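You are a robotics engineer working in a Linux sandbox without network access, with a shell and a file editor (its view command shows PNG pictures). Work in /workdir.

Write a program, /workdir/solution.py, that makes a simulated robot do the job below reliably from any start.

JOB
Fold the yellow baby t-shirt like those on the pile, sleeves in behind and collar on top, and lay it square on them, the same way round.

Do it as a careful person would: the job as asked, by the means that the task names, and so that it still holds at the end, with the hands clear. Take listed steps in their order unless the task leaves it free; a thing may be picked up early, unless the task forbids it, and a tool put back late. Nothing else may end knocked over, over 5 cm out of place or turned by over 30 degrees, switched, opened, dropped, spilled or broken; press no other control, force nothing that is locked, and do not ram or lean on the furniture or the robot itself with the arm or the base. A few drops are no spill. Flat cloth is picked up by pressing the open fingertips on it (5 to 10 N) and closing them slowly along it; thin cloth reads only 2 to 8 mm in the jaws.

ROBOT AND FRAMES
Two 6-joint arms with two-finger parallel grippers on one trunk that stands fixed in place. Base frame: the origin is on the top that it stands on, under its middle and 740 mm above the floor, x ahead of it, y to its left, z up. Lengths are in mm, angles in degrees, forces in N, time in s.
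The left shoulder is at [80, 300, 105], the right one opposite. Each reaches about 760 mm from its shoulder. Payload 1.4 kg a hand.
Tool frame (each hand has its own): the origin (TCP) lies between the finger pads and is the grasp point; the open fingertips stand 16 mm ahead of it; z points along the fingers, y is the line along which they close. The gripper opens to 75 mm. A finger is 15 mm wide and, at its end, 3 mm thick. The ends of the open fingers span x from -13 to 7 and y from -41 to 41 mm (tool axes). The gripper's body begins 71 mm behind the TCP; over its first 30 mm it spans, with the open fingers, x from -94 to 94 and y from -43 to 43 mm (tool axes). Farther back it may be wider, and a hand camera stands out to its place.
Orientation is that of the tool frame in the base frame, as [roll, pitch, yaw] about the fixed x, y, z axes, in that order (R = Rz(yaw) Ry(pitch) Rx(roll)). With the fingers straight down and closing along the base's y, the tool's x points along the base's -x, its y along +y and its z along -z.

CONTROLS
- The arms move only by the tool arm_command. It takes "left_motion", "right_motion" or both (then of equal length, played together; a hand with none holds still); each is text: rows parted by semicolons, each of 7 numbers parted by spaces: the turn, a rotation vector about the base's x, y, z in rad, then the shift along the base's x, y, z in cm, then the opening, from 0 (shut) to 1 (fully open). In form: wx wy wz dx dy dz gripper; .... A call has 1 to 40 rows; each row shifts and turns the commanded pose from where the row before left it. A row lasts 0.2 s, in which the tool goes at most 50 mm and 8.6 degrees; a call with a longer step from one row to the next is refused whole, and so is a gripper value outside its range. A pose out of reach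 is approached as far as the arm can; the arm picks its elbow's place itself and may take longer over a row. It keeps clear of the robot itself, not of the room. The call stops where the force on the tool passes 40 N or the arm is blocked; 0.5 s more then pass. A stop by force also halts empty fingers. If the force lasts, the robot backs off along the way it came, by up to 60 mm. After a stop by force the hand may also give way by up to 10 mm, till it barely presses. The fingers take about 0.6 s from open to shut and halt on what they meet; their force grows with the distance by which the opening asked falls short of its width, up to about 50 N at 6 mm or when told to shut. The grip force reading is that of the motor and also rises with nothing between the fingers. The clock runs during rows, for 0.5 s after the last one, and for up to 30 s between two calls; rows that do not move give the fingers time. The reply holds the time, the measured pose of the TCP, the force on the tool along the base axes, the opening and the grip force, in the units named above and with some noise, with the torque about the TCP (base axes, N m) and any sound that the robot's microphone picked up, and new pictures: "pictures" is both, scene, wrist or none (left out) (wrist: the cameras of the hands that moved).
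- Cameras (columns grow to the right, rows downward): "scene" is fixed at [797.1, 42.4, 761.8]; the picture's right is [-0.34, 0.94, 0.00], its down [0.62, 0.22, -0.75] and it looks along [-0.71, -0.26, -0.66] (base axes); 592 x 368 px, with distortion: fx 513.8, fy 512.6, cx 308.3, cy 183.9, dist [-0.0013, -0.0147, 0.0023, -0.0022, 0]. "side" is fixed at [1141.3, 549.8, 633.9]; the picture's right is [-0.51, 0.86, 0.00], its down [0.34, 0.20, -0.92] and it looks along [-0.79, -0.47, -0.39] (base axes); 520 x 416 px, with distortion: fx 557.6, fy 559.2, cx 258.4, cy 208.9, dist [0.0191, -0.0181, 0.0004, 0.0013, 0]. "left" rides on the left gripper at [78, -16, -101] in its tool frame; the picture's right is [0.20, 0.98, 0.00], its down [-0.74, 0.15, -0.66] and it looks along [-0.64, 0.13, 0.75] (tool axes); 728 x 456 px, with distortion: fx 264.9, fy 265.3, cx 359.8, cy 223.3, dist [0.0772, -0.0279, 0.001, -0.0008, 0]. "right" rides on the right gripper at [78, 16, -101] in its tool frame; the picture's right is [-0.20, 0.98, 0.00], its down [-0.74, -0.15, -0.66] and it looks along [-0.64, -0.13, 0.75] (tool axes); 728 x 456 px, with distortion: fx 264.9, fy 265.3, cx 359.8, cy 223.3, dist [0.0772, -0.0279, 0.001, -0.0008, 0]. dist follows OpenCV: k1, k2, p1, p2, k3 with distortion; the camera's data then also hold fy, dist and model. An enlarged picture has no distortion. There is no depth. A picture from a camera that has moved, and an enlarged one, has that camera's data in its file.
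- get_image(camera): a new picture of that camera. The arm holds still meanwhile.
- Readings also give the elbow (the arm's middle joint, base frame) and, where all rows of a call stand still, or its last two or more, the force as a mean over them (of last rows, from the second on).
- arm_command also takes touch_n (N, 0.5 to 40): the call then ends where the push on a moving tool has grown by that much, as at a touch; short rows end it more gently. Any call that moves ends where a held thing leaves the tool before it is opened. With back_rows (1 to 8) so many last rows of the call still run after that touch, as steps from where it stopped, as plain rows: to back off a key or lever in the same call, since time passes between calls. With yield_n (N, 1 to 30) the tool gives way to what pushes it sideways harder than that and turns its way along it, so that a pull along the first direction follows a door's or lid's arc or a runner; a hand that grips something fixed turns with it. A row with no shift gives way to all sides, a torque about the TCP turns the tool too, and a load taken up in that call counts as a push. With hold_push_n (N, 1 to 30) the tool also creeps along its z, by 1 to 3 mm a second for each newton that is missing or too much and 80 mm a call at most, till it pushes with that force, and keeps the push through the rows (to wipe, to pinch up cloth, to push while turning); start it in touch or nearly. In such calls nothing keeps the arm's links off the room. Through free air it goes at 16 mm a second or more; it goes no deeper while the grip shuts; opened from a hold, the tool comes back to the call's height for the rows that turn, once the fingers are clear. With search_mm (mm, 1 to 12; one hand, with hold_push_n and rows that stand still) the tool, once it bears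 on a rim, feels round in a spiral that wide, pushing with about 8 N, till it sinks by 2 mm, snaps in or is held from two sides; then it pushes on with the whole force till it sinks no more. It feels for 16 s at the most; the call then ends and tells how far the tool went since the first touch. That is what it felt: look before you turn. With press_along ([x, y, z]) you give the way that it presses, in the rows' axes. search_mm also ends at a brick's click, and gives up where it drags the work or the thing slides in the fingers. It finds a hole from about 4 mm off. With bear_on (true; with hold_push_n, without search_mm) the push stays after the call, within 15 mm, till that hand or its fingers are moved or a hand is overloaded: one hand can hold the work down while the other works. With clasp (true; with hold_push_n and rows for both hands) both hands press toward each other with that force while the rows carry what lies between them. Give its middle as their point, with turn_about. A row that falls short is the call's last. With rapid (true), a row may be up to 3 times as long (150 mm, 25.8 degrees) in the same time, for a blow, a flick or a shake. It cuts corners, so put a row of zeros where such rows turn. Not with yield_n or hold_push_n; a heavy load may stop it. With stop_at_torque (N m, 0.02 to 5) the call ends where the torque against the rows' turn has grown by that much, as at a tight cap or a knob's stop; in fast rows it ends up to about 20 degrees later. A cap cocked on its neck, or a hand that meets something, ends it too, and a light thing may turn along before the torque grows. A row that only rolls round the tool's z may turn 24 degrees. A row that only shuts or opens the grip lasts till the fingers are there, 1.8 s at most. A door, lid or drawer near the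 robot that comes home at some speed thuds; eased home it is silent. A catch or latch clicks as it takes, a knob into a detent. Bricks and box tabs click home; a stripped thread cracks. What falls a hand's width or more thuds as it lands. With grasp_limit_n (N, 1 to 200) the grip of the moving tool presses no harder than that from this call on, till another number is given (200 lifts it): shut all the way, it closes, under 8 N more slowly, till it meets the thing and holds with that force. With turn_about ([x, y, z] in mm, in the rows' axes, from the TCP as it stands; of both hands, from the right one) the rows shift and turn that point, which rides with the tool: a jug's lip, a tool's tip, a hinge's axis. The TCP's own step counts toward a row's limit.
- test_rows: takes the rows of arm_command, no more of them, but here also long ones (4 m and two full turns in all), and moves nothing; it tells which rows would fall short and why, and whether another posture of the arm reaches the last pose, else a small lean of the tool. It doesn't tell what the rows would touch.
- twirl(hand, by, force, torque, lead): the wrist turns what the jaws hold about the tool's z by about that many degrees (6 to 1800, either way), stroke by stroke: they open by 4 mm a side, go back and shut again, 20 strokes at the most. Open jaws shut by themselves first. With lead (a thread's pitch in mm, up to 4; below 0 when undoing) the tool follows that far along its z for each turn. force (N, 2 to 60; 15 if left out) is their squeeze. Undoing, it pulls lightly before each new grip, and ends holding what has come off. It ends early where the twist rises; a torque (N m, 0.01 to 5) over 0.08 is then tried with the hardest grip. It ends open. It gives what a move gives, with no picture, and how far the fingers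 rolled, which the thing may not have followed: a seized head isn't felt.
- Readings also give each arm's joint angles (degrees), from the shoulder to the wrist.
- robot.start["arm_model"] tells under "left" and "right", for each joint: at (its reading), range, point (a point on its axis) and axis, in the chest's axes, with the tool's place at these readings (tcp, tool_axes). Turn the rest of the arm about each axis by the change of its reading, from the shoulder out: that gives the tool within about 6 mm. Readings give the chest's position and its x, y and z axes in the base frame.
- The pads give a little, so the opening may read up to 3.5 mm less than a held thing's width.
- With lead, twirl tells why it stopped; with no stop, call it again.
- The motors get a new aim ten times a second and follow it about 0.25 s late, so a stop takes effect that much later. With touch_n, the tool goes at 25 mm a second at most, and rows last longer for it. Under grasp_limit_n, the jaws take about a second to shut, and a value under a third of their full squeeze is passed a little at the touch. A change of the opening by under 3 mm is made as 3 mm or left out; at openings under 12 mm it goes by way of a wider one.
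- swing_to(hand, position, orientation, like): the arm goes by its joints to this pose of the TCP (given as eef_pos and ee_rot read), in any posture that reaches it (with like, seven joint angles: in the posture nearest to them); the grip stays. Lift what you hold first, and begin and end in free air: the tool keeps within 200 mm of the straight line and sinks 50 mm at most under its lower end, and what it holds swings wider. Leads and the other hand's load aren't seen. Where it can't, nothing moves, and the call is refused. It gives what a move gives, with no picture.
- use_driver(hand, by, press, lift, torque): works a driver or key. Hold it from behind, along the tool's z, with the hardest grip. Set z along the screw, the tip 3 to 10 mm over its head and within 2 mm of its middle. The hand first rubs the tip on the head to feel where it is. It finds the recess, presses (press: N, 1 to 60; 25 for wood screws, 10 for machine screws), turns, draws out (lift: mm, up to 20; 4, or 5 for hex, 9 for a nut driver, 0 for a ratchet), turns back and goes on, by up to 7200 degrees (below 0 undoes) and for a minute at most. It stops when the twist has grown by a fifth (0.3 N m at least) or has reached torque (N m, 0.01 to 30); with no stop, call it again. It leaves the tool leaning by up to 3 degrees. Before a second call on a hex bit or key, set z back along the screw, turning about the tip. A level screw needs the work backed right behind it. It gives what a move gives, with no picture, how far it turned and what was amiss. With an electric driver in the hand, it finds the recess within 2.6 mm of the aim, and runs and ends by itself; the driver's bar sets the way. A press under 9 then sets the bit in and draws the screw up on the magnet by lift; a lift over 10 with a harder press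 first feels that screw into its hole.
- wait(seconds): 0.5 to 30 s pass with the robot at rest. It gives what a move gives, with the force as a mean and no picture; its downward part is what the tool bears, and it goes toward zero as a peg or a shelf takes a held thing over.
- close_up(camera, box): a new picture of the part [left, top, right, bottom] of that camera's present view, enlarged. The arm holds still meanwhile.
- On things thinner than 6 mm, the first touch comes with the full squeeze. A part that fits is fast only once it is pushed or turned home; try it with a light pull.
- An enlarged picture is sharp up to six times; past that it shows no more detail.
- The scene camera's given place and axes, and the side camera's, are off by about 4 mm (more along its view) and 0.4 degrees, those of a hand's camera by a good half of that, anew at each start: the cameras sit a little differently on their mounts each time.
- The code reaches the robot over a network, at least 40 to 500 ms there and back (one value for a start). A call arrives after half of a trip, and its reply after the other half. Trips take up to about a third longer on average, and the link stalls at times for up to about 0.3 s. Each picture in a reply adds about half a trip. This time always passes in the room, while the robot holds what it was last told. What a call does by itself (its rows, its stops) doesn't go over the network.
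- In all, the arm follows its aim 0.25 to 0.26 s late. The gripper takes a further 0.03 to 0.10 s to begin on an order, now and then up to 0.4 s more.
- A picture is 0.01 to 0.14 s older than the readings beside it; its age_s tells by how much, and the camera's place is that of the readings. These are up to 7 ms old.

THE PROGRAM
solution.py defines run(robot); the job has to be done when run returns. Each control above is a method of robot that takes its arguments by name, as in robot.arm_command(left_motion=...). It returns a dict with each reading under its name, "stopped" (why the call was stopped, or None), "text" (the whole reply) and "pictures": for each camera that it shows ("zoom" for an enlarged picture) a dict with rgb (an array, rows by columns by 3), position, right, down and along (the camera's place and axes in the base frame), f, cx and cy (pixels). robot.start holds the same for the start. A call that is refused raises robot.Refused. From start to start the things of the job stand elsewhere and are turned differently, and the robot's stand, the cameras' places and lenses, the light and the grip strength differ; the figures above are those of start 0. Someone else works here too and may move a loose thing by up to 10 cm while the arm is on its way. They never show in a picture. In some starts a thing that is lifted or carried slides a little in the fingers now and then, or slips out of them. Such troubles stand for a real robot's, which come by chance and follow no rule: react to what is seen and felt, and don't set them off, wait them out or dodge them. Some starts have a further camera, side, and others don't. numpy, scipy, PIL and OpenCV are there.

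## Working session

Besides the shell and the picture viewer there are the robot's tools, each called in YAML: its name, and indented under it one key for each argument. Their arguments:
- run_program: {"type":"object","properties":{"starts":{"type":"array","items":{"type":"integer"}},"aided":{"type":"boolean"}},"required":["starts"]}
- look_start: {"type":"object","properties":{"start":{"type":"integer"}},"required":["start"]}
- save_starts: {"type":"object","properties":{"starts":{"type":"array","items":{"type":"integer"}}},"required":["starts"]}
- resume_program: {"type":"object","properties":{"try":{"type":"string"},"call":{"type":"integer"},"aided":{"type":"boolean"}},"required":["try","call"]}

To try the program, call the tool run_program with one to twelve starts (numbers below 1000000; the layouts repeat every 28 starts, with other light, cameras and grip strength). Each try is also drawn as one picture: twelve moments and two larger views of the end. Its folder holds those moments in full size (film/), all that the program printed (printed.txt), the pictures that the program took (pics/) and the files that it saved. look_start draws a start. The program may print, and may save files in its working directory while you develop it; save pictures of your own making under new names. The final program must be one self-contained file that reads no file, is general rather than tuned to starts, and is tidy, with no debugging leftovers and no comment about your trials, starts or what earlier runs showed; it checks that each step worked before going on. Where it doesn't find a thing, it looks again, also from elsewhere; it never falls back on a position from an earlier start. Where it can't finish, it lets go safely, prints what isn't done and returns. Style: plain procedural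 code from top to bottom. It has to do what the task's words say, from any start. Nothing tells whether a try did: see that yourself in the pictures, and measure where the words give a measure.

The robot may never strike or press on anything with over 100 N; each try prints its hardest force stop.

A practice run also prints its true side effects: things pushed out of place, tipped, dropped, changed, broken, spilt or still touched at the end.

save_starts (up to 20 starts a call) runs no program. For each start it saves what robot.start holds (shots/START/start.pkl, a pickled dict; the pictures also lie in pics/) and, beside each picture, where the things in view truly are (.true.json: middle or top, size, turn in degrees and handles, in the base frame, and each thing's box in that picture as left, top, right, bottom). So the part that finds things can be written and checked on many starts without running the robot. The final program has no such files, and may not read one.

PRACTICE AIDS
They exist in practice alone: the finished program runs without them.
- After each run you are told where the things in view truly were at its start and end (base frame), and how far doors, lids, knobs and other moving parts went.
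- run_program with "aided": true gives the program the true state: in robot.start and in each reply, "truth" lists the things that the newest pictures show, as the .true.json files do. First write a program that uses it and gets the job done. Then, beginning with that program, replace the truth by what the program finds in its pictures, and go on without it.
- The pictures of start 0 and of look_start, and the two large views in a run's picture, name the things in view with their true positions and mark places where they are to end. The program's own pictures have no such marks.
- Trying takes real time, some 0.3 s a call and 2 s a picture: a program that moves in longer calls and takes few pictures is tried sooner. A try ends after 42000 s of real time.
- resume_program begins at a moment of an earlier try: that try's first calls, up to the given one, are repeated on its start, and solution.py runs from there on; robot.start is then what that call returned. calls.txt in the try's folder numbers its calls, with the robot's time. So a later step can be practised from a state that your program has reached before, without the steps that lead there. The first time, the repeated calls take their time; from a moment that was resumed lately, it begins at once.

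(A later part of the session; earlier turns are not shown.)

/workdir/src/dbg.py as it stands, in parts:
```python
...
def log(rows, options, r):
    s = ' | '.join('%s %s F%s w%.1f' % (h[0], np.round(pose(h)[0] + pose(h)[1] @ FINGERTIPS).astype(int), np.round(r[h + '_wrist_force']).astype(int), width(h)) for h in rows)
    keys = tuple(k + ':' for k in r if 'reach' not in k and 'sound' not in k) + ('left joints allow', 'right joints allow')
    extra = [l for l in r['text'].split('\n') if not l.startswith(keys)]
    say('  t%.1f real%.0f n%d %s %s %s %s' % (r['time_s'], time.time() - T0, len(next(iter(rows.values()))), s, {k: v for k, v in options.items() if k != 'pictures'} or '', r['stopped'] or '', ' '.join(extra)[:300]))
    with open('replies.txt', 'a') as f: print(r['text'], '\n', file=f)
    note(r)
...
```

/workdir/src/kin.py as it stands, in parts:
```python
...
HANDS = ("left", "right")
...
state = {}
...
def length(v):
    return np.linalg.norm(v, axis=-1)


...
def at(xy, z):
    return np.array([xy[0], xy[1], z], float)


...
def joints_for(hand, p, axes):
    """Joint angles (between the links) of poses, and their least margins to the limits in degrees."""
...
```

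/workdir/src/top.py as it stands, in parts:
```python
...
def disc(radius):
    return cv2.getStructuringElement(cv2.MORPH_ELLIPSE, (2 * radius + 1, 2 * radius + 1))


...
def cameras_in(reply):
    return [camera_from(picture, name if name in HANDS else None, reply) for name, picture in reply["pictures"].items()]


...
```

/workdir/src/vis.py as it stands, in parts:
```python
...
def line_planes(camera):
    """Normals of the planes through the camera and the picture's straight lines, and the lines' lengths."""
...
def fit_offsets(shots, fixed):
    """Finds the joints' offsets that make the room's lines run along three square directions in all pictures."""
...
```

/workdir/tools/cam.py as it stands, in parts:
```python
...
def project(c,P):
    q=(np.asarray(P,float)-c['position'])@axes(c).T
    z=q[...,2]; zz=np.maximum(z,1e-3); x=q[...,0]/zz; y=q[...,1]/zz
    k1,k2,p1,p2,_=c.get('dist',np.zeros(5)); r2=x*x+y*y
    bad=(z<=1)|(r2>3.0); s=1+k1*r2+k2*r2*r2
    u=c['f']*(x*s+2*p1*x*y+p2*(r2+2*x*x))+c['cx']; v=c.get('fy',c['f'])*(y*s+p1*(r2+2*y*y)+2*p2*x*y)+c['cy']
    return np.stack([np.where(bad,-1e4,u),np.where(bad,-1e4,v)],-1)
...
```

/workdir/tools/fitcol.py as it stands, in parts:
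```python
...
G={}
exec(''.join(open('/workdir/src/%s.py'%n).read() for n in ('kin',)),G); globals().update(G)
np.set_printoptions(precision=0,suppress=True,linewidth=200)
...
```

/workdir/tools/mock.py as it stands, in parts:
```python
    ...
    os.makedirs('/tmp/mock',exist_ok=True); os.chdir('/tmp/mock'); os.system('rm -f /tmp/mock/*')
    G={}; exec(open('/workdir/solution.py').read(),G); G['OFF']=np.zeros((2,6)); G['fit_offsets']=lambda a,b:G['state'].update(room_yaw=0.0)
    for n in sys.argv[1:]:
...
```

```bash
cd /workdir; cat src/top.py src/act.py src/dbg.py src/off6.py
```

```text
# ---------------------------------------------------------------- the table seen from above

CORNER = np.array([-60.0, -740.0])  # cell (0, 0) of the top view; a cell is 1 mm, rows run along x
CELLS = (700, 1200)
SURVEY = {"left": np.array([-31.0, 4.0, 22.0, 93.0, -25.0, -110.0]),
          "right": np.array([-12.0, -17.0, 57.0, 94.0, 32.0, 94.0])}
CALIBRATION = ([0.0, 0.0, 45.0, 70.0, 0.0, 0.0], [25.0, -10.0, 85.0, 90.0, 0.0, 75.0],
               [-10.0, -10.0, 85.0, 90.0, 0.0, -20.0], [-25.0, -20.0, 80.0, 75.0, -20.0, -100.0])


def cell(xy):
    return tuple(np.clip(np.round(np.asarray(xy)[..., :2] - CORNER).astype(int), 0, np.array(CELLS) - 1).T)


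def points_of(mask):
    return np.argwhere(mask) + CORNER


def disc(radius):
    return cv2.getStructuringElement(cv2.MORPH_ELLIPSE, (2 * radius + 1, 2 * radius + 1))


def grown(mask, radius):
    change = cv2.dilate if radius > 0 else cv2.erode
    return change(mask.astype(np.uint8), disc(abs(radius))) > 0


def largest(mask):
    labels, count = ndimage.label(mask)
    return labels == 1 + np.argmax(np.bincount(labels.ravel())[1:]) if count else mask


def robot_mask(camera):
    """The pixels in which the arms or the mast may hide the table."""
    mask = own_hand_mask(camera).astype(np.uint8)
    groups = [(np.linspace([0, 0, 20], [0, 0, 800], 40), np.r_[48, 45, 42, 35, np.full(36, 26.0)])]
    for hand in HANDS:
        centres, radii = arm_balls(hand, joints(hand))
        count = 14 if hand == camera["hand"] else None
        groups.append((centres[:count], np.clip(radii[:count], 26.0, 44.0)))
    around = np.array([toward(a) for a in range(0, 360, 30)])
    for centres, radii in groups:
        for centre, radius in zip(centres, radii):
            way = unit(centre - camera["position"])
            across = unit(np.cross(way, [0.3, 0.5, 0.8]))
            rim = project(camera, centre + radius * around @ np.array([across, np.cross(way, across)]))
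            if (rim[:, 0] > -5e3).all():
                cv2.fillConvexPoly(mask, rim.astype(np.int32), 1)
    return mask > 0


def top_view(camera, height=6.0):
    """The picture drawn onto a level plane, its colours as multiples of the table's grey, and what is seen of it."""
    if "hidden" not in camera:
        camera["hidden"] = robot_mask(camera)
    grid = np.stack([*np.meshgrid(CORNER[0] + np.arange(0, CELLS[0], 4) + 1.5, CORNER[1] + np.arange(0, CELLS[1], 4) + 1.5,
                                  indexing="ij"), np.full((CELLS[0] // 4, CELLS[1] // 4), height)], -1)
    pixels = cv2.resize(project(camera, grid).astype(np.float32), CELLS[::-1])
    rgb = cv2.remap(camera["rgb"], pixels, None, cv2.INTER_LINEAR).astype(np.float32) + 1.0
    clear = np.pad(~camera["hidden"][3:-3, 3:-3], 3).astype(np.uint8)
    seen = cv2.remap(clear, pixels, None, cv2.INTER_NEAREST) > 0
    if "grey" not in camera:
        (x0, y0), (x1, y1) = cell([100, -600]), cell([400, 350])
        sample = rgb[x0:x1:4, y0:y1:4][seen[x0:x1:4, y0:y1:4]]
        if len(sample) < 50:
            return rgb, seen & False
        warmth = np.log(sample[:, 1] / sample[:, 2])
        camera["grey"] = np.median(sample[warmth < np.percentile(warmth, 15) + 0.08], axis=0)
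    return rgb / camera["grey"], seen


def is_yellow(rgb):
    return (rgb[..., 1] > 1.52 * rgb[..., 2]) & (rgb[..., 0] > 1.05 * rgb[..., 1]) & (rgb[..., 0] > 0.12)


def cloth_in(camera, height):
    """The shirt's cells in a camera's top view, with its print, and the cells that the camera sees."""
    rgb, seen = top_view(camera, height)
    return ndimage.binary_fill_holes(grown(grown(is_yellow(rgb) & seen, 3), -3)) & seen, seen


def best_shift(mask, found, weight, toll):
    """The shift of mask that makes it most like found where weight is set, and the share that still differs."""
    search = 24
    (x0, y0), (x1, y1) = np.argwhere(weight).min(0), np.argwhere(weight).max(0) + 1
    around = np.pad(mask, search)[x0:x1 + 2 * search, y0:y1 + 2 * search].astype(np.float32)
    found, weight = found[x0:x1, y0:y1].astype(np.float32), weight[x0:x1, y0:y1].astype(np.float32)
    differ = cv2.matchTemplate(around, weight * (1 - 2 * found), cv2.TM_CCORR) + (weight * found).sum()
    shifts = search - np.stack(np.indices(differ.shape), -1)
    best = np.unravel_index(np.argmin(differ + toll * length(shifts)), differ.shape)
    return shifts[best].astype(float), differ[best] / weight.sum()


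def shirt_mask(cameras, height=8.0):
    """Where the shirt is in all of two cameras that see the place; the cameras are first brought to agree."""
    (first, first_seen), (second, second_seen) = (cloth_in(camera, height) for camera in cameras)
    shared = grown(first_seen, -12) & second_seen & grown(largest(second), 30)
    if shared.any():
        shift = best_shift(first, second, shared, 12.0)[0]
        say("registered", shift)
        for camera, share in zip(cameras, (0.6, -0.4)):
            camera["position"] = camera["position"] + at(share * shift, 0.0)
    some, every = np.zeros(CELLS, bool), np.ones(CELLS, bool)
    for camera in cameras:
        cloth, seen = cloth_in(camera, height)
        some |= cloth
        every &= cloth | ~seen
    return largest(grown(grown(some & every, -2), 2))


def cameras_in(reply):
    return [camera_from(picture, name if name in HANDS else None, reply) for name, picture in reply["pictures"].items()]


def views_from(goals):
    swing(goals, rest=1, pictures="wrist")
    return cameras_in(state["last"])


def survey():
    return views_from(SURVEY)


def calibrate():
    start = state["robot"].start
    fixed = [camera for camera in cameras_in(start) if not camera["hand"]]
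    shots = [camera for camera in cameras_in(start) if camera["hand"]]
    for q in CALIBRATION:
        goals = {hand: np.array(q) * [SIDE[hand], 1, 1, 1, SIDE[hand], SIDE[hand]] for hand in HANDS}
        shots += views_from(goals)
    shots += survey()
    fit_offsets({hand: [camera for camera in shots if camera["hand"] == hand] for hand in HANDS}, fixed)



# ---------------------------------------------------------------- pinching and carrying

HOVER = 55.0  # the fingertips wait this high over a spot
SCOOP = 4.0  # this tilt sets the outer finger on the table while the inner one is on the cloth


def task(spot, inward, way, opening=45.0, slack=30.0, floor=0.0, thick=10.0):
    """One hand's part in an action: pinch at spot, closing along inward, and then carry along way.

    The stops of way are (x, y, z) of the fingertips, the hand's turn since the pinch and its wished tilt (x, y).
    """
    away = np.array([way[-1], way[-1]], float)
    away[:, :3] += np.c_[-np.outer([1.0, 1.2], away[0, 4:]), [8.0, 55.0]]
    return dict(spot=np.asarray(spot, float), inward=unit(inward), way=np.array([*way, *away]), opening=opening,
                slack=slack, floor=floor, thick=thick)


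def stop(xy, z, turn=0.0, tilt=(0.0, 0.0)):
    return [xy[0], xy[1], z, turn, *tilt]


def options(hand, costs, places, axes):
    """Alternatives for a stretch of an arm's route, with the balls that cover the arm along each."""
    return dict(costs=costs, places=places, axes=axes, balls=arm_balls(hand, joints_for(hand, places, axes)[0]))


def routes_for(hand, job):
    """For each turn of the hand with which this arm can do its part: its options for the pinch and for the carry."""
    closing, way = heading(job["inward"]), job["way"]
    leans, extras, liked = np.arange(-21.0, 43.0, 7.0), np.arange(-60.0, 100.0, 5.0), np.arange(0.0, 46.0, 15.0)
    ways = bearing(hand, way)
    routes = []
    for yaw in closing + np.arange(-180.0, 180.0, 15.0):
        off = abs(wrap(2 * (yaw + 90.0 - closing)) / 2)
        if off > job["slack"] + 1.0 or abs(wrap(yaw - bearing(hand, job["spot"]))) > 135.0:
            continue
        down = np.repeat(tool_axes(yaw, leans[:, None] * toward(yaw) + SCOOP * job["inward"])[:, None], 2, 1)
        starts = tcp_for(at(job["spot"], job["floor"]) + np.outer([HOVER, 0.0], UP), down)
        room = room_for(hand, starts, down).min(1)
        if room.max() < 1.5:
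            continue
        wished = wrap(yaw - bearing(hand, job["spot"])) + bearing(hand, job["spot"]) + way[:, 3] - ways
        roll = np.clip(wished, -102.0, 102.0)
        axes = tool_axes((ways + roll)[:, None], way[:, None, 4:] + extras[:, None] * toward(ways)[:, None])
        places = tcp_for(way[:, None, :3], axes)
        free = room_for(hand, places, axes)
        if free.max(1).min() < 2.0:
            continue
        cramped = np.abs(extras - liked[:, None, None]) + 6.0 * np.maximum(0.0, 7.0 - free) + 1e3 * (free < 2.0)
        chosen = np.arange(len(way)), cramped.argmin(2)
        pinching = 0.5 * off + 0.3 * np.abs(leans) + 2.0 * np.maximum(0.0, 7.0 - room)
        carrying = 0.2 * liked + 0.1 * cramped.min(2).mean(1) + 0.3 * np.abs(wished - roll).max()
        fit = room >= 1.5
        routes.append((options(hand, pinching[fit], starts[fit], down[fit]), options(hand, carrying, places[chosen], axes[chosen])))
    return sorted(routes, key=least_cost)


def least_cost(route):
    return sum(stretch["costs"].min() for stretch in route)


def parked_route(hand):
    points, axes = arm_points(hand, PARKED[hand][None, None])
    return [(options(hand, np.zeros(1), points[..., -1, :], axes),) * 2]


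def cheapest(left, right):
    """The least cost of one option for each arm that keep the arms apart, and these options' numbers."""
    apart = gap((left["balls"][0][:, None], left["balls"][1]), right["balls"]).min(-1)
    costs = np.add.outer(left["costs"], right["costs"]) + np.where(apart > APART, np.maximum(0.0, APART + 8.0 - apart), np.inf)
    return costs.min(), np.unravel_index(costs.argmin(), costs.shape)


def plan(jobs, limit=np.inf):
    """(cost, jobs, each hand's positions and axes) of the cheapest way to do these jobs together, or None."""
    best = None
    for routes in itertools.product(*(routes_for(hand, jobs[hand]) if hand in jobs else parked_route(hand) for hand in HANDS)):
        if sum(map(least_cost, routes)) >= limit:
            continue
        (pinching, first), (carrying, second) = (cheapest(*stretches) for stretches in zip(*routes))
        if pinching + carrying >= limit:
            continue
        chosen = {hand: tuple(np.concatenate([route[0][key][i], route[1][key][j]]) for key in ("places", "axes"))
                  for hand, route, i, j in zip(HANDS, routes, first, second)}
        between = [np.linspace(*joints_for(hand, *chosen[hand])[0][1:3], 5) if hand in jobs else PARKED[hand] for hand in HANDS]
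        if gap(*map(arm_balls, HANDS, between)).min() > APART - 3.0:
            limit = pinching + carrying
            best = limit, jobs, {hand: chosen[hand] for hand in jobs}
    return best


def best_plan(choices):
    plans = [found for found in map(plan, choices) if found]
    return min(plans, key=lambda found: found[0]) if plans else None


def near(spot, radius):
    mask = np.zeros(CELLS, np.uint8)
    return cv2.circle(mask, [int(i) for i in cell(spot)[::-1]], radius, 1, -1) > 0


def local_shift(camera, mask, spot, height):
    """How far from its place in mask this camera sees the shirt's outline near spot, and the share that still differs."""
    cloth, seen = cloth_in(camera, height)
    window = seen & near(spot, 55)
    return best_shift(mask, cloth, window, 12.0) if window.any() else (np.zeros(2), 1.0)


def approach(jobs, routes):
    """Brings the open fingers over their spots; the other arm waits aside."""
    lifts = np.outer(np.arange(0.0, 61.0, 10.0), UP)
    above = {hand: joints_for(hand, places[0] + lifts, axes[0]) for hand, (places, axes) in routes.items()}
    fit = np.all([margin > 1.5 for _, margin in above.values()], 0)
    if len(above) == 2:
        fit &= gap(*(arm_balls(hand, q) for hand, (q, _) in above.items())) > APART
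    goals = {**PARKED, **{hand: q[max(0, np.cumprod(fit).sum() - 1)] for hand, (q, _) in above.items()}}
    swing(goals, max(job["opening"] for job in jobs.values()))
    move({hand: [(places[0], axes[0], jobs[hand]["opening"])] for hand, (places, axes) in routes.items()},
         rest=1, pictures="wrist")
    return {camera["hand"]: camera for camera in cameras_in(state["last"])}


def pinch(jobs, routes, shifts):
    """Presses the open fingertips on the cloth and closes them along it; tells whether each hand has got some."""
    move({hand: [(places[1] + shifts[hand] + 5.0 * UP, axes[1], jobs[hand]["opening"])]
          for hand, (places, axes) in routes.items()}, speed=30.0)
    rows = {}
    for hand, job in jobs.items():
        along = at(job["inward"], 0.0)
        rows[hand] = [(np.zeros(3), 0.5 * along * side, job["opening"]) for side in (-1, 1, -1)]
        rows[hand] += [(np.zeros(3), 0.08 * job["opening"] * along, share * job["opening"]) for share in (0.75, 0.5, 0.25, 0.0, 0.0)]
    if not send(rows, hold_push_n=state.get("push", 7.0), pictures='wrist'):
        move({hand: [(pose(hand)[0] + dz * UP, pose(hand)[1], 0.0) for dz in (0.5, 1.0, 1.5)] for hand in jobs})
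    return all(width(hand) > 1.0 for hand in jobs)


def opening_steps(p, axes, opening=24.0):
    """Opens the fingers in place, without pressing the lower one down."""
    return [(p + (rise + opening / 2.0 * abs(axes[2, 1])) * UP, axes, opening) for rise in (0.0, 2.0)]


def let_go(hands):
    paths = {}
    for hand in hands:
        p, axes = pose(hand)
        paths[hand] = opening_steps(p, axes, 40.0) + [(p + 45.0 * UP, axes, 40.0)]
    move(paths)


def act(planned, mask=None):
    """Does a planned action: looks closely, pinches, carries and lets go. Tells whether all of it went through."""
    _, jobs, routes = planned
    cameras = approach(jobs, routes)
    shifts = {hand: np.zeros(3) for hand in jobs}
    for hand, job in jobs.items():
        if mask is not None:
            shift, misfit = local_shift(cameras[hand], mask, job["spot"], job["floor"] + 0.6 * job["thick"])
            say("close look", hand, job["spot"], shift, round(float(misfit), 2))
            shifts[hand] = at(shift, 0.0)
    if not pinch(jobs, routes, shifts):
        let_go(jobs)
        return False
    paths = {}
    for hand, (places, axes) in routes.items():
        shift = shifts[hand] * jobs[hand].get("follow", 1.0)
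        paths[hand] = [(p + shift, a, 0.0) for p, a in zip(places[2:-2], axes[2:-2])]
        paths[hand] += opening_steps(*paths[hand][-1][:2]) + [(p + shift, a, 24.0) for p, a in zip(places[-2:], axes[-2:])]
    if state.get("peek"):
        n = len(places) - 4
        for part in (slice(0, (n + 1) // 2), slice((n + 1) // 2, n)):
            move({hand: path[part] for hand, path in paths.items()}, pictures='wrist')
            truth("side", "peek")
        paths = {hand: path[n:] for hand, path in paths.items()}
    if move(paths, pictures='wrist'):
        return True
    let_go(jobs)
    return False

import time, pickle, json
np.set_printoptions(precision=1, suppress=True, linewidth=200)
T0 = time.time()
def say(*a):
    with open('log.txt', 'a') as f: print(*a, file=f)
def log(rows, options, r):
    s = ' | '.join('%s %s F%s w%.1f' % (h[0], np.round(pose(h)[0] + pose(h)[1] @ FINGERTIPS).astype(int), np.round(r[h + '_wrist_force']).astype(int), width(h)) for h in rows)
    keys = tuple(k + ':' for k in r if 'reach' not in k and 'sound' not in k) + ('left joints allow', 'right joints allow')
    extra = [l for l in r['text'].split('\n') if not l.startswith(keys)]
    say('  t%.1f real%.0f n%d %s %s %s %s' % (r['time_s'], time.time() - T0, len(next(iter(rows.values()))), s, {k: v for k, v in options.items() if k != 'pictures'} or '', r['stopped'] or '', ' '.join(extra)[:300]))
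    with open('replies.txt', 'a') as f: print(r['text'], '\n', file=f)
    note(r)
def note(r):
    for t in r.get('truth', []) or []:
        if t['name'] == 'baby t-shirt': state['truth'] = t
        if t['name'].startswith('folded') and t['centre'][2] > 20: state['true pile'] = t
def truth(cam='scene', tag=''):
    for c in (cam, 'side', 'scene'):
        r = state['robot'].get_image(camera=c)
        state['truth'] = None; note(r)
        if state['truth']: break
    t = state['truth']
    say('TRUTH', tag, {k: (np.round(v).astype(int).tolist() if isinstance(v, list) else v) for k, v in t.items() if k in ('own_corners', 'neck', 'lies_open', 'top_z', 'centre')})
    return t
def shown(rgb, mask=None, marks=()):
    im = np.clip(rgb * 125, 0, 255).astype(np.uint8).copy()
    if mask is not None: im[mask & ~grown(mask, -1)] = (255, 0, 255)
    for k, m in enumerate(marks):
        c = cell(m); cv2.circle(im, (int(c[1]), int(c[0])), 4, [(255, 0, 0), (0, 0, 255), (0, 255, 0), (0, 255, 255), (255, 255, 255), (0, 0, 0)][k % 6], -1)
    (x0, y0), (x1, y1) = cell([50, -420]), cell([570, 340])
    return im[x0:x1, y0:y1][::-1, ::-1]
def keep(tag, cameras, mask=None, marks=()):
    n = state['kept'] = state.get('kept', 0) + 1
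    views = [top_view(c) for c in cameras]
    rgb = views[0][0].copy()
    for v, s in views[1:]: rgb[~views[0][1] & s] = v[~views[0][1] & s]
    cv2.imwrite('top%02d_%s.png' % (n, tag), shown(rgb, mask, marks)[:, :, ::-1])
    pickle.dump(dict(cameras=cameras, truth=state.get('truth'), marks=marks), open('top%02d_%s.pkl' % (n, tag), 'wb'))
    t = state.get('truth')
    say('KEPT', n, tag, 'area', None if mask is None else int(mask.sum()), t and {k: (np.round(v).astype(int).tolist() if isinstance(v, list) else v) for k, v in t.items() if k in ('own_corners', 'neck', 'lies_open', 'top_z')})
OFF = [[-0.3, -1.1, 1.3, -1.4, 2.2, 0.2], [0.9, -1.4, 1.6, -1.7, -0.8, -5.]]
```

```bash
cd /workdir; cat src/e8.py src/e9.py; ls /tmp/t*.py; cat /tmp/t3.py
```

```text
def body_frame(mask, guess=0.0):
    pts = points_of(mask)[::7]; best = None
    for a in guess + np.arange(-25, 25.1, 0.5):
        f = frame_at((0, 0), a); q = into(f, pts); u0 = np.percentile(q[:, 0], 1)
        band = q[(q[:, 0] > u0 + 35) & (q[:, 0] < u0 + 140), 1]; lo, hi = np.percentile(band, [1, 99])
        if best is None or hi - lo < best[0]: best = hi - lo, frame_at(out_of(f, (u0 - 2, (lo + hi) / 2)), a)
    return best[1]
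def edge(mask, frame, u, side):
    q = into(frame, points_of(mask)); return side * (side * q[np.abs(q[:, 0] - u) < 5, 1]).max()
def ends(mask, frame, v):
    q = into(frame, points_of(mask)); u = q[np.abs(q[:, 1] - v) < 5, 0]; return u.min(), u.max()
def over(a, b, height, end, tilt):
    a, b = np.array(a), np.array(b); w = unit(a - b)
    return [stop(a + (b - a) * (1 - np.cos(np.pi * t)) / 2, height * np.sin(np.pi * t) + end * t, 0, w * tilt * t) for t in (0.2, 0.4, 0.6, 0.8, 1.0)]
def do(tag, choices, cams, mask):
    p = best_plan(choices)
    keep(tag, cams, mask, [j['spot'] for j in (p[1] if p else choices[0]).values()] + [j['way'][-1, :2] for j in (p[1] if p else choices[0]).values()])
    if p is None: raise Failed('no plan ' + tag)
    state['did'] = p[1]; say(tag, 'cost', p[0]); ok = act(p, mask); say(tag, 'ok', ok)
    if not ok: raise Failed('slip ' + tag)
def edge_task(point, inward, way, depth=18.0, opening=36.0, **kw):
    return task(point + unit(inward) * (depth - opening / 2), inward, way, opening, **kw)
def hem_corners(mask):
    t = state['truth']; c = np.array(t['own_corners'])[:2, :2]; out = []
    for p in c:
        pts = points_of(mask & near(p, 45)); w = unit(pts.mean(0) - p); out.append((pts[np.argmin(pts @ w)], w))
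    return out
def turn_hem():
    cams = survey(); mask = shirt_mask(cams); cs = sorted(hem_corners(mask), key=lambda c: -c[0][1]); choices = []
    mid = (cs[0][0] + cs[1][0]) / 2; a0 = heading(cs[0][0] - cs[1][0])
    for a1 in (0.0, 180.0):
        jobs = {}
        for h, (p, w) in zip(HANDS, cs):
            S = lambda c, t, z, tilt=(0, 0): stop(np.array(c) + SIDE[h] * 105 * toward(a0 + (a1 - a0) * t), z, (a1 - a0) * t, tilt)
            way = [stop(p + 20 * w, 80), S((mid + (290, -130)) / 2, 0.1, 200), S((290, -130), 0.35, 300), S((290, -130), 0.7, 310), S((290, -150), 1, 300), S((290, -130), 1, 180), S((290, -80), 1, 80), S((290, -30), 1, 25, (0, -10)), S((290, 0), 1, 8, (0, -15))]
            jobs[h] = dict(edge_task(p, w, way, 28.0, 50.0, slack=45.0), follow=0.0)
        choices.append(jobs)
    do('turn', choices, cams, mask)
    return state['did']
def hem_spread(x0, yc, left_far):
    cams = survey(); mask = shirt_mask(cams); cs = sorted(hem_corners(mask), key=lambda c: -c[0][0] if left_far else c[0][0]); jobs = {}
    mid = (cs[0][0] + cs[1][0]) / 2; a0 = wrap(heading(cs[0][0] - cs[1][0]) - 90) + 90; a1 = 90.0
    for h, (p, w) in zip(HANDS, cs):
        S = lambda c, t, z, tilt=0: stop(np.array(c) + SIDE[h] * 106 * toward(a0 + (a1 - a0) * t), z, (a1 - a0) * t, (tilt, 0))
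        way = [stop(p + 20 * w, 80), S((mid + (290, yc)) / 2, 0.05, 200), S((300, yc), 0.3, 320), S((330, yc), 0.7, 340), S((x0 + 250, yc), 1, 345), S((x0 + 330, yc), 1, 340), S((x0 + 330, yc), 1, 345), S((x0 + 310, yc), 1, 290),
               S((x0 + 250, yc), 1, 220), S((x0 + 180, yc), 1, 150), S((x0 + 110, yc), 1, 80, 10), S((x0 + 50, yc), 1, 30, 15), S((x0 + 15, yc), 1, 8, 20)]
        jobs[h] = dict(edge_task(p, w, way, 28.0, 50.0, slack=45.0), follow=0.0)
    do('hem', [jobs], cams, mask)
def side_fold(side, f, pull):
    cams = survey(); mask = shirt_mask(cams); f = f or body_frame(mask); q = into(f, points_of(mask)); w = side * f[1][1]
    if side < 0:
        band = q[(q[:, 0] > 100) & (q[:, 0] < 170), 1]; f = (out_of(f, (np.percentile(q[:, 0], 1) - 2, np.percentile(band, 1) + 118)), f[1]); q = into(f, points_of(mask))
    up = q[q[:, 0] > 170]; tip = up[up[:, 1] * side > (up[:, 1] * side).max() - 22].mean(0)
    S = lambda u, a, z, t=0: stop(out_of(f, (u, side * (a + pull))), z, 0, w * t)
    hem = [S(24, 98 - pull / 2, 45 + pull / 4), S(24, 88, 45 + pull / 4), S(24, 70, 58), S(24, 45, 55, 10), S(24, 25, 40, 25), S(24, 32, 16, 35)]
    cuff = [S(tip[0], 135 - pull / 2, 45 + pull / 3), S(228, 146, 45 + pull / 3), S(230, 120, 85), S(230, 70, 90, 10), S(230, 15, 60, 25), S(230, -8, 22, 35)]
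    parts = [edge_task(out_of(f, (u, edge(mask, f, u, side))), -w, way, 22.0, 44.0) for u, way in ((24.0, hem), (tip[0], cuff))]
    do('side', [dict(zip(HANDS, parts)), dict(zip(HANDS, parts[::-1]))], cams, mask)
    return (f[0] + w * pull, f[1])
def half_fold(f, slide):
    cams = survey(); mask = shirt_mask(cams); jobs = {}; q = into(f, points_of(mask)); top = q[:, 0].max()
    mids = [(edge(mask, f, u, 1) + edge(mask, f, u, -1)) / 2 for u in (25, top - 60)]
    for h in HANDS:
        v = mids[0] + SIDE[h] * 52; u = ends(mask, f, v)[0]; depth = 26.0; a = u + depth; b = top - slide - 44; r = (top - 44 - a) / 2; c = b - r
        S = lambda x, z, t, tilt: stop(out_of(f, (x, v + (mids[1] - mids[0]) * t)), z, 0, -f[1][0] * tilt)
        way = [S(a + 5, 60, 0, 0), S(a + 0.25 * (c - a), 0.85 * r, 0.3, 0), S(c, 0.92 * r, 0.6, 5), S(c + 0.55 * r, 0.72 * r, 0.9, 15), S(c + 0.88 * r, 0.42 * r, 1, 25), S(b, 28, 1, 30)]
        jobs[h] = edge_task(out_of(f, (u, v)), f[1][0], way, depth, 50.0, thick=18.0)
    do('half', [jobs], cams, mask)
def transfer(f):
    cams = survey(); mask = shirt_mask(cams, 18.0); q = into(f, points_of(mask)); top = q[:, 0].max(); mid = (edge(mask, f, top - 55, 1) + edge(mask, f, top - 55, -1)) / 2
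    t = state['true pile']; P = frame_at(t['centre'][:2], t['yaw'] - 90); T = wrap(t['yaw'] - 90 - heading(f[1][0])); jobs = {}
    for h in HANDS:
        v = SIDE[h] * 55; u = ends(mask, f, mid + v)[1]
        A = lambda a, z: stop(out_of(f, (u - a, mid + v)), z); B = lambda a, z, t=0: stop(out_of(P, (a, v)), z, T, P[1][0] * t)
        way = [A(40, 60), A(80, 140), A(130, 215), B(100, 215), B(100, 190), B(45, 140), B(-10, 95, 10), B(-50, 58, 20)]
        jobs[h] = edge_task(out_of(f, (u, mid + v)), -f[1][0], way, 32.0, 56.0, thick=25.0)
    do('transfer', [jobs], cams, mask)
def run(robot):
    begin(robot); note(robot.start)
    state['offsets'] = {'left': np.array(OFF[0]), 'right': np.array(OFF[1])}
    try:
        jobs = turn_hem(); hem_spread(150.0, -105.0, jobs['left']['way'][-1, 0] < 290)
        f = side_fold(1, None, 80.0); f = side_fold(-1, f, 0.0); state['peek'] = True; half_fold(f, 60.0); transfer(f)
    except Failed as e: print(e)
    cams = views_from({'left': np.array([27., -32, 73, 94, -24, -109]), 'right': SURVEY['right']}); keep('end', cams, shirt_mask(cams)); truth('side')
    print('real', int(time.time() - T0))

BOTH = [[-70.0, -24.0, 97.0, 90.0, 2.0, 95.0], [10.0, 13.0, 78.0, 91.0, -41.0, -76.0], [-35.0, 2.0, 96.0, 87.0, -40.0, 19.0], [-69.0, -33.0, 117.0, 44.0, 4.0, 43.0], [-55.0, -12.0, 108.0, 84.0, 38.0, 75.0], [-65.0, -19.0, 39.0, 92.0, 7.0, 65.0], [20.0, -14.0, 105.0, 84.0, -31.0, -63.0], [11.0, -20.0, 115.0, 83.0, 34.0, 73.0], [-60.0, -30.0, 102.0, 61.0, -23.0, 35.0], [-41.0, -9.0, 89.0, 81.0, -4.0, 25.0]]
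ALONE = [[-67.0, 43.0, 41.0, 60.0, -29.0, 103.0], [-63.0, 2.0, 96.0, 38.0, -24.0, 19.0], [-66.0, 20.0, 70.0, 89.0, 18.0, 104.0], [-68.0, 27.0, 75.0, 33.0, -37.0, 80.0]]
def run(robot):
    begin(robot); data = [robot.start]
    mirror = lambda q, h: np.array(q) * [SIDE[h], 1, 1, 1, SIDE[h], SIDE[h]]
    for q in [*CALIBRATION, *BOTH]:
        swing({h: mirror(q, h) for h in HANDS}, rest=2, pictures='wrist'); data.append(state['last'])
    swing(SURVEY, rest=2, pictures='wrist'); data.append(state['last'])
    for h in HANDS:
        for q in ALONE:
            swing({**PARKED, h: mirror(q, h)}, rest=2, pictures='wrist'); data.append(state['last'])
    pickle.dump([{k: (v if k != 'pictures' else {n: dict(p, rgb=cv2.imencode('.jpg', p['rgb'], [1, 97])[1]) for n, p in v.items()}) for k, v in d.items()} for d in data], open('data.pkl', 'wb'))
    print('real', int(time.time() - T0))
/tmp/t1.py
/tmp/t2.py
/tmp/t3.py
/tmp/t4.py
import numpy as np, pickle, cv2
G={}; exec(open('/workdir/solution.py').read(),G); globals().update(G)
def patch(c,cx,cy,w,h,z,k=2):
    xs=cx+(h/2-np.arange(h*k)/k); ys=cy+(w/2-np.arange(w*k)/k)
    g=np.stack([*np.meshgrid(xs,ys,indexing='ij'),np.full((h*k,w*k),z)],-1)
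    return cv2.remap(c['rgb'],project(c,g).astype(np.float32),None,cv2.INTER_LINEAR)
state['offsets']={h:np.zeros(6) for h in HANDS}
ims=[]
for n in (0,9):
  D=pickle.load(open(f'runs/007_start{n}/data.pkl','rb'))
  for i,(r,pics) in enumerate(D):
    for name,p in pics.items():
        c=camera_from(p,name if name in HANDS else None,r)
        for s in (1,-1):
            uv=project(c,np.array([[90,s*215,5.]]))[0]; H,W=c['rgb'].shape[:2]
            if 0<uv[0]<W and 0<uv[1]<H and (name in HANDS or i==0):
                im=patch(c,60,s*270,300,160,5.,1); im=np.clip(im*1.5,0,255).astype(np.uint8); cv2.putText(im,f'{n} {i} {name}',(2,12),0,0.45,(255,0,0)); cv2.circle(im,(150-s*30,80),2,(0,255,0),-1); ims.append(im)
for n in (0,1,2,3,4,5,7,8,9):
  D=pickle.load(open(f'runs/008_start{n}/top01_drag.pkl','rb'))
  for c in D['cameras']:
    im=patch(c,60,-270,300,160,5.,1); im=np.clip(im*1.5,0,255).astype(np.uint8); cv2.putText(im,f'S{n} {c["hand"]}',(2,12),0,0.45,(255,0,0)); cv2.circle(im,(180,80),2,(0,255,0),-1); ims.append(im)
print(len(ims)); ims=ims[-36:]
while len(ims)%6: ims.append(ims[0]*0)
cv2.imwrite('view/a.png',np.vstack([np.hstack(ims[i:i+6]) for i in range(0,len(ims),6)])[:,:,::-1])
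```

```bash
cd /workdir; cat > tools/cal.py <<'EOF'
import numpy as np, pickle, cv2, sys
G={}; exec(''.join(open('/workdir/src/%s.py'%n).read() for n in 'kin mot vis top act'.split()),G); globals().update(G)
G['say']=lambda *a:None
np.set_printoptions(precision=2,suppress=True,linewidth=200)
def load(n):
    D=pickle.load(open(f'/workdir/runs/015_start{n}/data.pkl','rb'))
    for d in D:
        for p in d['pictures'].values(): p['rgb']=cv2.imdecode(p['rgb'],1)
    return D
def patch(c,cx,cy,w,h,z,k=2):
    xs=cx+(h/2-np.arange(h*k)/k); ys=cy+(w/2-np.arange(w*k)/k)
    g=np.stack([*np.meshgrid(xs,ys,indexing='ij'),np.full((h*k,w*k),z)],-1)
    return cv2.remap(c['rgb'],project(c,g).astype(np.float32),None,cv2.INTER_LINEAR)
def zero(): state['offsets']={h:np.zeros(6) for h in HANDS}
EOF
cat > /tmp/a1.py <<'EOF'
exec(open('/workdir/tools/cal.py').read())
n=int(sys.argv[1]); D=load(n); zero()
cams=[c for d in D for c in cameras_in(d)]
fit_offsets({h:[c for c in cams if c['hand']==h] for h in HANDS},[c for c in cams if not c['hand']])
print(state['offsets'],state['room_yaw'])
ims=[]
for i,d in enumerate(D):
    for c in cameras_in(d):
        for s in (1,-1):
            uv=project(c,np.array([[80,s*215,5.],[80,s*385,5.]])); H,W=c['rgb'].shape[:2]
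            if ((uv>0)&(uv<[W,H])).all(1).any():
                im=patch(c,60,s*300,270,130,5.,1); im=np.clip(im*1.5,0,255).astype(np.uint8); cv2.putText(im,f'{i} {c["hand"]} {s}',(2,12),0,0.45,(255,0,0))
                cv2.rectangle(im,(35,29),(235,101),(0,255,0),1); ims.append(im)
print(len(ims))
while len(ims)%7: ims.append(ims[0]*0)
cv2.imwrite('/workdir/view/a.png',np.vstack([np.hstack(ims[i:i+7]) for i in range(0,len(ims),7)])[:,:,::-1])
print(D[3]['truth'])
EOF
time python3 /tmp/a1.py 6
```

```text
{'left': array([-0.14, -1.13,  1.35, -1.41,  2.11,  0.31]), 'right': array([ 1.04, -1.59,  1.89, -1.98, -0.97, -4.53])} 3.8000000000006935
39
[{'name': 'baby t-shirt', 'centre': [324.0, -192.0, 28.0], 'corners': [[323.0, -92.0, 2.0], [213.0, -240.0, 2.0], [358.0, -270.0, 29.0], [381.0, -101.0, 24.0]], 'top_z': 88.0, 'own_corners': [[347.0, -171.0, 1.0], [314.0, -150.0, 1.0], [268.0, -218.0, 1.0], [384.0, -113.0, 24.0]], 'lies_open': 0.25, 'neck': [387.0, -243.0, 8.0]}, {'name': 'folded baby t-shirt', 'centre': [275.0, 166.0, 30.0], 'size': [163.0, 178.0, 20.0], 'yaw': 95.0, 'tilt': 0, 'foot_top_z': [20.0, 40.0]}, {'name': 'folded baby t-shirt', 'centre': [279.0, 164.0, 10.0], 'size': [163.0, 178.0, 20.0], 'yaw': 92.0, 'tilt': 0, 'foot_top_z': [-2.0, 22.0]}]
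real	0m4.127s
user	0m3.957s
sys	0m0.250s
```

View /workdir/view/a.png

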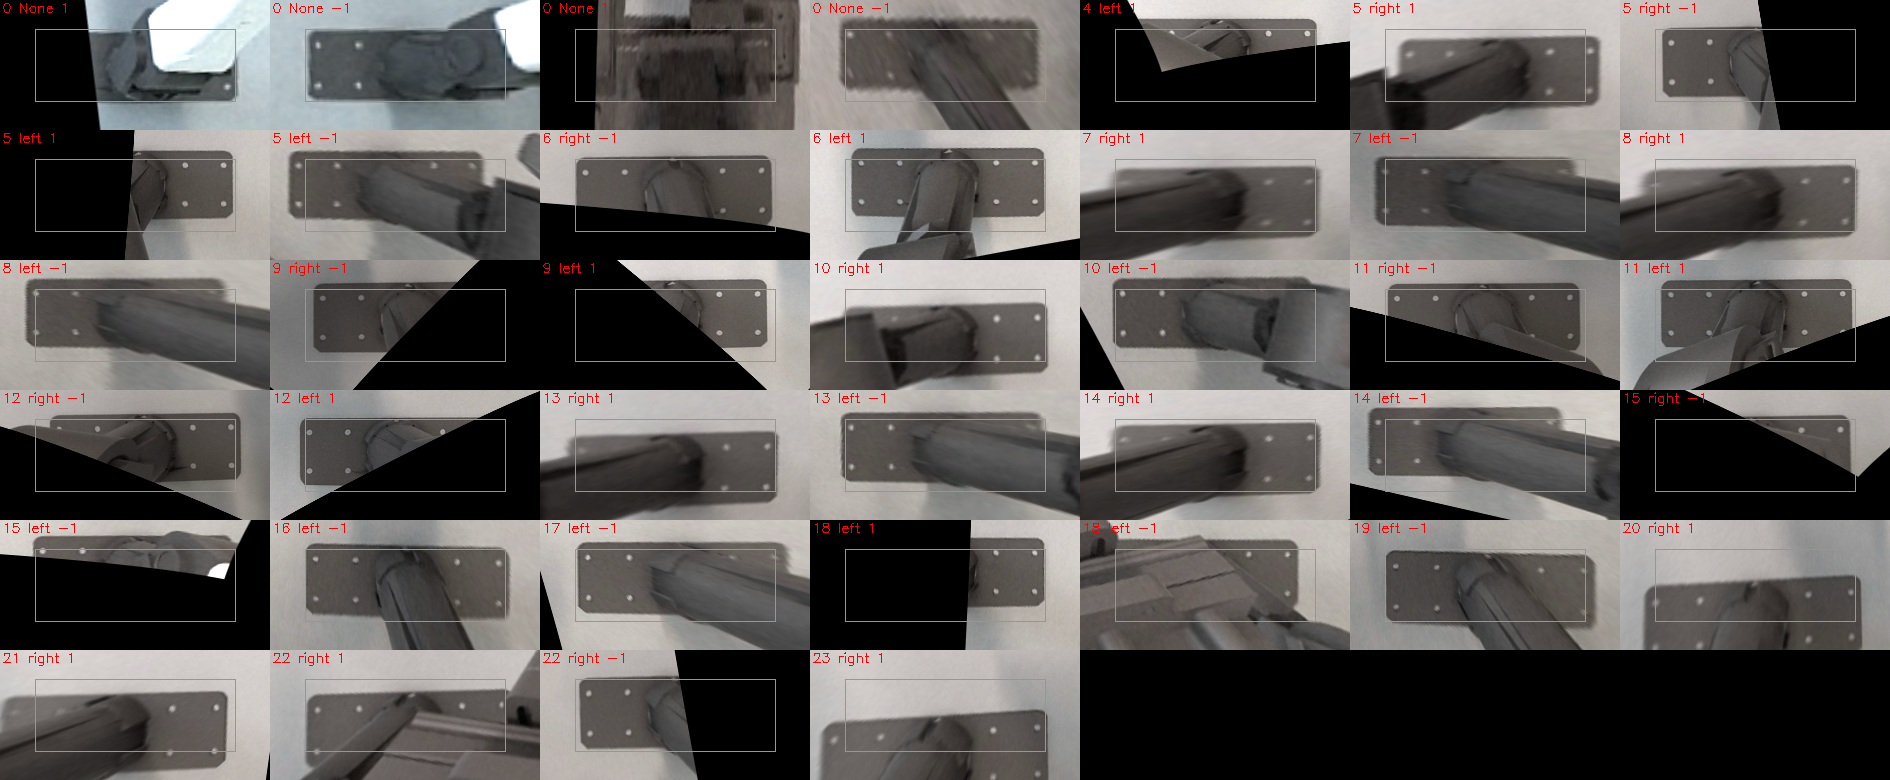

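```bash
cd /workdir; cat > /tmp/a2.py <<'EOF'
exec(open('/workdir/tools/cal.py').read())
from scipy.optimize import least_squares
SQ=np.array([[-20,-20],[-20,20],[20,20],[20,-20]],float)
def holes(c,centre,z=5.):
    R=70; ax=np.arange(-R,R+1.)
    g=np.stack([*np.meshgrid(centre[0]+ax,centre[1]+ax,indexing='ij'),np.full((len(ax),)*2,z)],-1)
    px=project(c,g).astype(np.float32)
    im=cv2.remap(np.log(c['rgb'].mean(2).astype(np.float32)+5),px,None,cv2.INTER_LINEAR,borderValue=9.)
    im=cv2.GaussianBlur(im,(0,0),1.2)
    ring=(disc(7)>0)&~np.pad(disc(6)>0,1)
    resp=im-cv2.dilate(im,ring.astype(np.uint8))
    peaks=np.argwhere((resp>0.06)&(im==cv2.dilate(im,disc(4))))
    if len(peaks)<3: return []
    pts=[]
    for i,j in peaks:
        if min(i,j)<5 or max(i,j)>2*R-5: continue
        w=np.maximum(im[i-4:i+5,j-4:j+5]-(im[i,j]-0.6*resp[i,j]),0); pts.append(np.array(ndimage.center_of_mass(w))+[i-4-R,j-4-R])
    pts=np.array(pts)
    if len(pts)<3: return []
    best=None
    for p in pts:
        for s in SQ:
            sh=p-s
            if length(sh)>42: continue
            d=length((SQ+sh)[:,None]-pts); ok=d.min(1)<5.0
            sc=ok.sum()-length(sh)/50
            if ok.sum()>=4 and (best is None or sc>best[0]): best=sc,ok,d.argmin(1)
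    if best is None: return []
    return [(at(centre+SQ[k],z),project(c,at(centre+pts[best[2][k]],z))) for k in range(4) if best[1][k]]
if __name__=='__main__':
  out={}
  for n in (0,2,5,6,7,9,11,14):
    D=load(n); zero()
    cams=[c for d in D for c in cameras_in(d)]
    fit_offsets({h:[c for c in cams if c['hand']==h] for h in HANDS},[c for c in cams if not c['hand']])
    off={h:state['offsets'][h].copy() for h in HANDS}
    obs={h:[] for h in HANDS}
    for i,d in enumerate(D):
        state['offsets']=off
        found={c['hand']:[o for y in (230,370,-230,-370) for o in holes(c,np.array([60.,y]))] for c in cameras_in(d) if c['hand']}
        zero()
        for c in cameras_in(d):
            if c['hand']:
                obs[c['hand']].append(dict(i=i,q=joints_for(c['hand'],*c['tool'])[0],cam={k:v for k,v in c.items()},holes=found[c['hand']],lines=line_planes(c),jr=d[c['hand']+'_joint angles']))
    print(n,{h:[len(o['holes']) for o in obs[h]] for h in HANDS})
    out[n]=dict(obs=obs,off=off,yaw=state['room_yaw'],truth=D[3]['truth'],model=D[0]['arm_model'])
  pickle.dump(out,open('/tmp/obs.pkl','wb'))
EOF
time python3 /tmp/a2.py
```

```text
0 {'left': [0, 0, 0, 0, 0, 8, 8, 4, 4, 4, 4, 4, 4, 4, 4, 0, 8, 4, 4, 4, 0, 0, 0, 0], 'right': [0, 0, 0, 0, 0, 4, 8, 4, 0, 4, 0, 8, 4, 0, 0, 0, 0, 0, 0, 0, 4, 0, 4, 0]}
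2 {'left': [0, 0, 0, 0, 0, 8, 8, 4, 4, 4, 4, 8, 4, 4, 4, 0, 8, 4, 4, 4, 0, 0, 0, 0], 'right': [0, 0, 0, 0, 0, 8, 8, 4, 4, 4, 4, 4, 4, 4, 4, 0, 0, 0, 0, 0, 4, 0, 4, 0]}
5 {'left': [0, 0, 0, 0, 0, 8, 4, 0, 0, 4, 4, 4, 4, 4, 0, 0, 4, 0, 4, 4, 0, 0, 0, 0], 'right': [0, 0, 0, 0, 0, 8, 8, 4, 4, 4, 4, 4, 4, 4, 4, 0, 0, 0, 0, 0, 8, 4, 4, 4]}
6 {'left': [0, 0, 0, 0, 0, 8, 8, 4, 4, 4, 4, 4, 4, 4, 4, 0, 8, 4, 4, 4, 0, 0, 0, 0], 'right': [0, 0, 0, 0, 0, 8, 4, 4, 4, 4, 4, 4, 4, 4, 4, 0, 0, 0, 0, 0, 4, 4, 4, 0]}
7 {'left': [0, 0, 0, 0, 0, 8, 8, 0, 0, 0, 4, 8, 4, 0, 0, 0, 4, 4, 0, 0, 0, 0, 0, 0], 'right': [0, 0, 0, 0, 0, 8, 8, 4, 4, 4, 4, 4, 4, 4, 4, 0, 0, 0, 0, 0, 8, 4, 4, 4]}
9 {'left': [0, 0, 0, 0, 0, 8, 8, 4, 4, 0, 4, 4, 0, 4, 4, 0, 8, 4, 4, 4, 0, 0, 0, 0], 'right': [0, 0, 0, 0, 0, 8, 8, 4, 4, 0, 0, 4, 4, 4, 4, 0, 0, 0, 0, 0, 4, 4, 0, 0]}
11 {'left': [0, 0, 0, 0, 0, 8, 8, 4, 0, 4, 4, 8, 4, 4, 4, 0, 8, 4, 4, 4, 0, 0, 0, 0], 'right': [0, 0, 0, 0, 0, 8, 8, 4, 0, 4, 4, 4, 4, 4, 4, 0, 0, 0, 0, 0, 8, 4, 4, 4]}
14 {'left': [0, 0, 0, 0, 0, 8, 8, 0, 0, 0, 0, 4, 0, 4, 0, 0, 8, 0, 0, 0, 0, 0, 0, 0], 'right': [0, 0, 0, 0, 0, 8, 8, 4, 4, 0, 0, 4, 0, 4, 4, 0, 0, 0, 0, 0, 4, 0, 0, 4]}
real	0m45.953s
user	0m44.309s
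sys	0m2.114s
```

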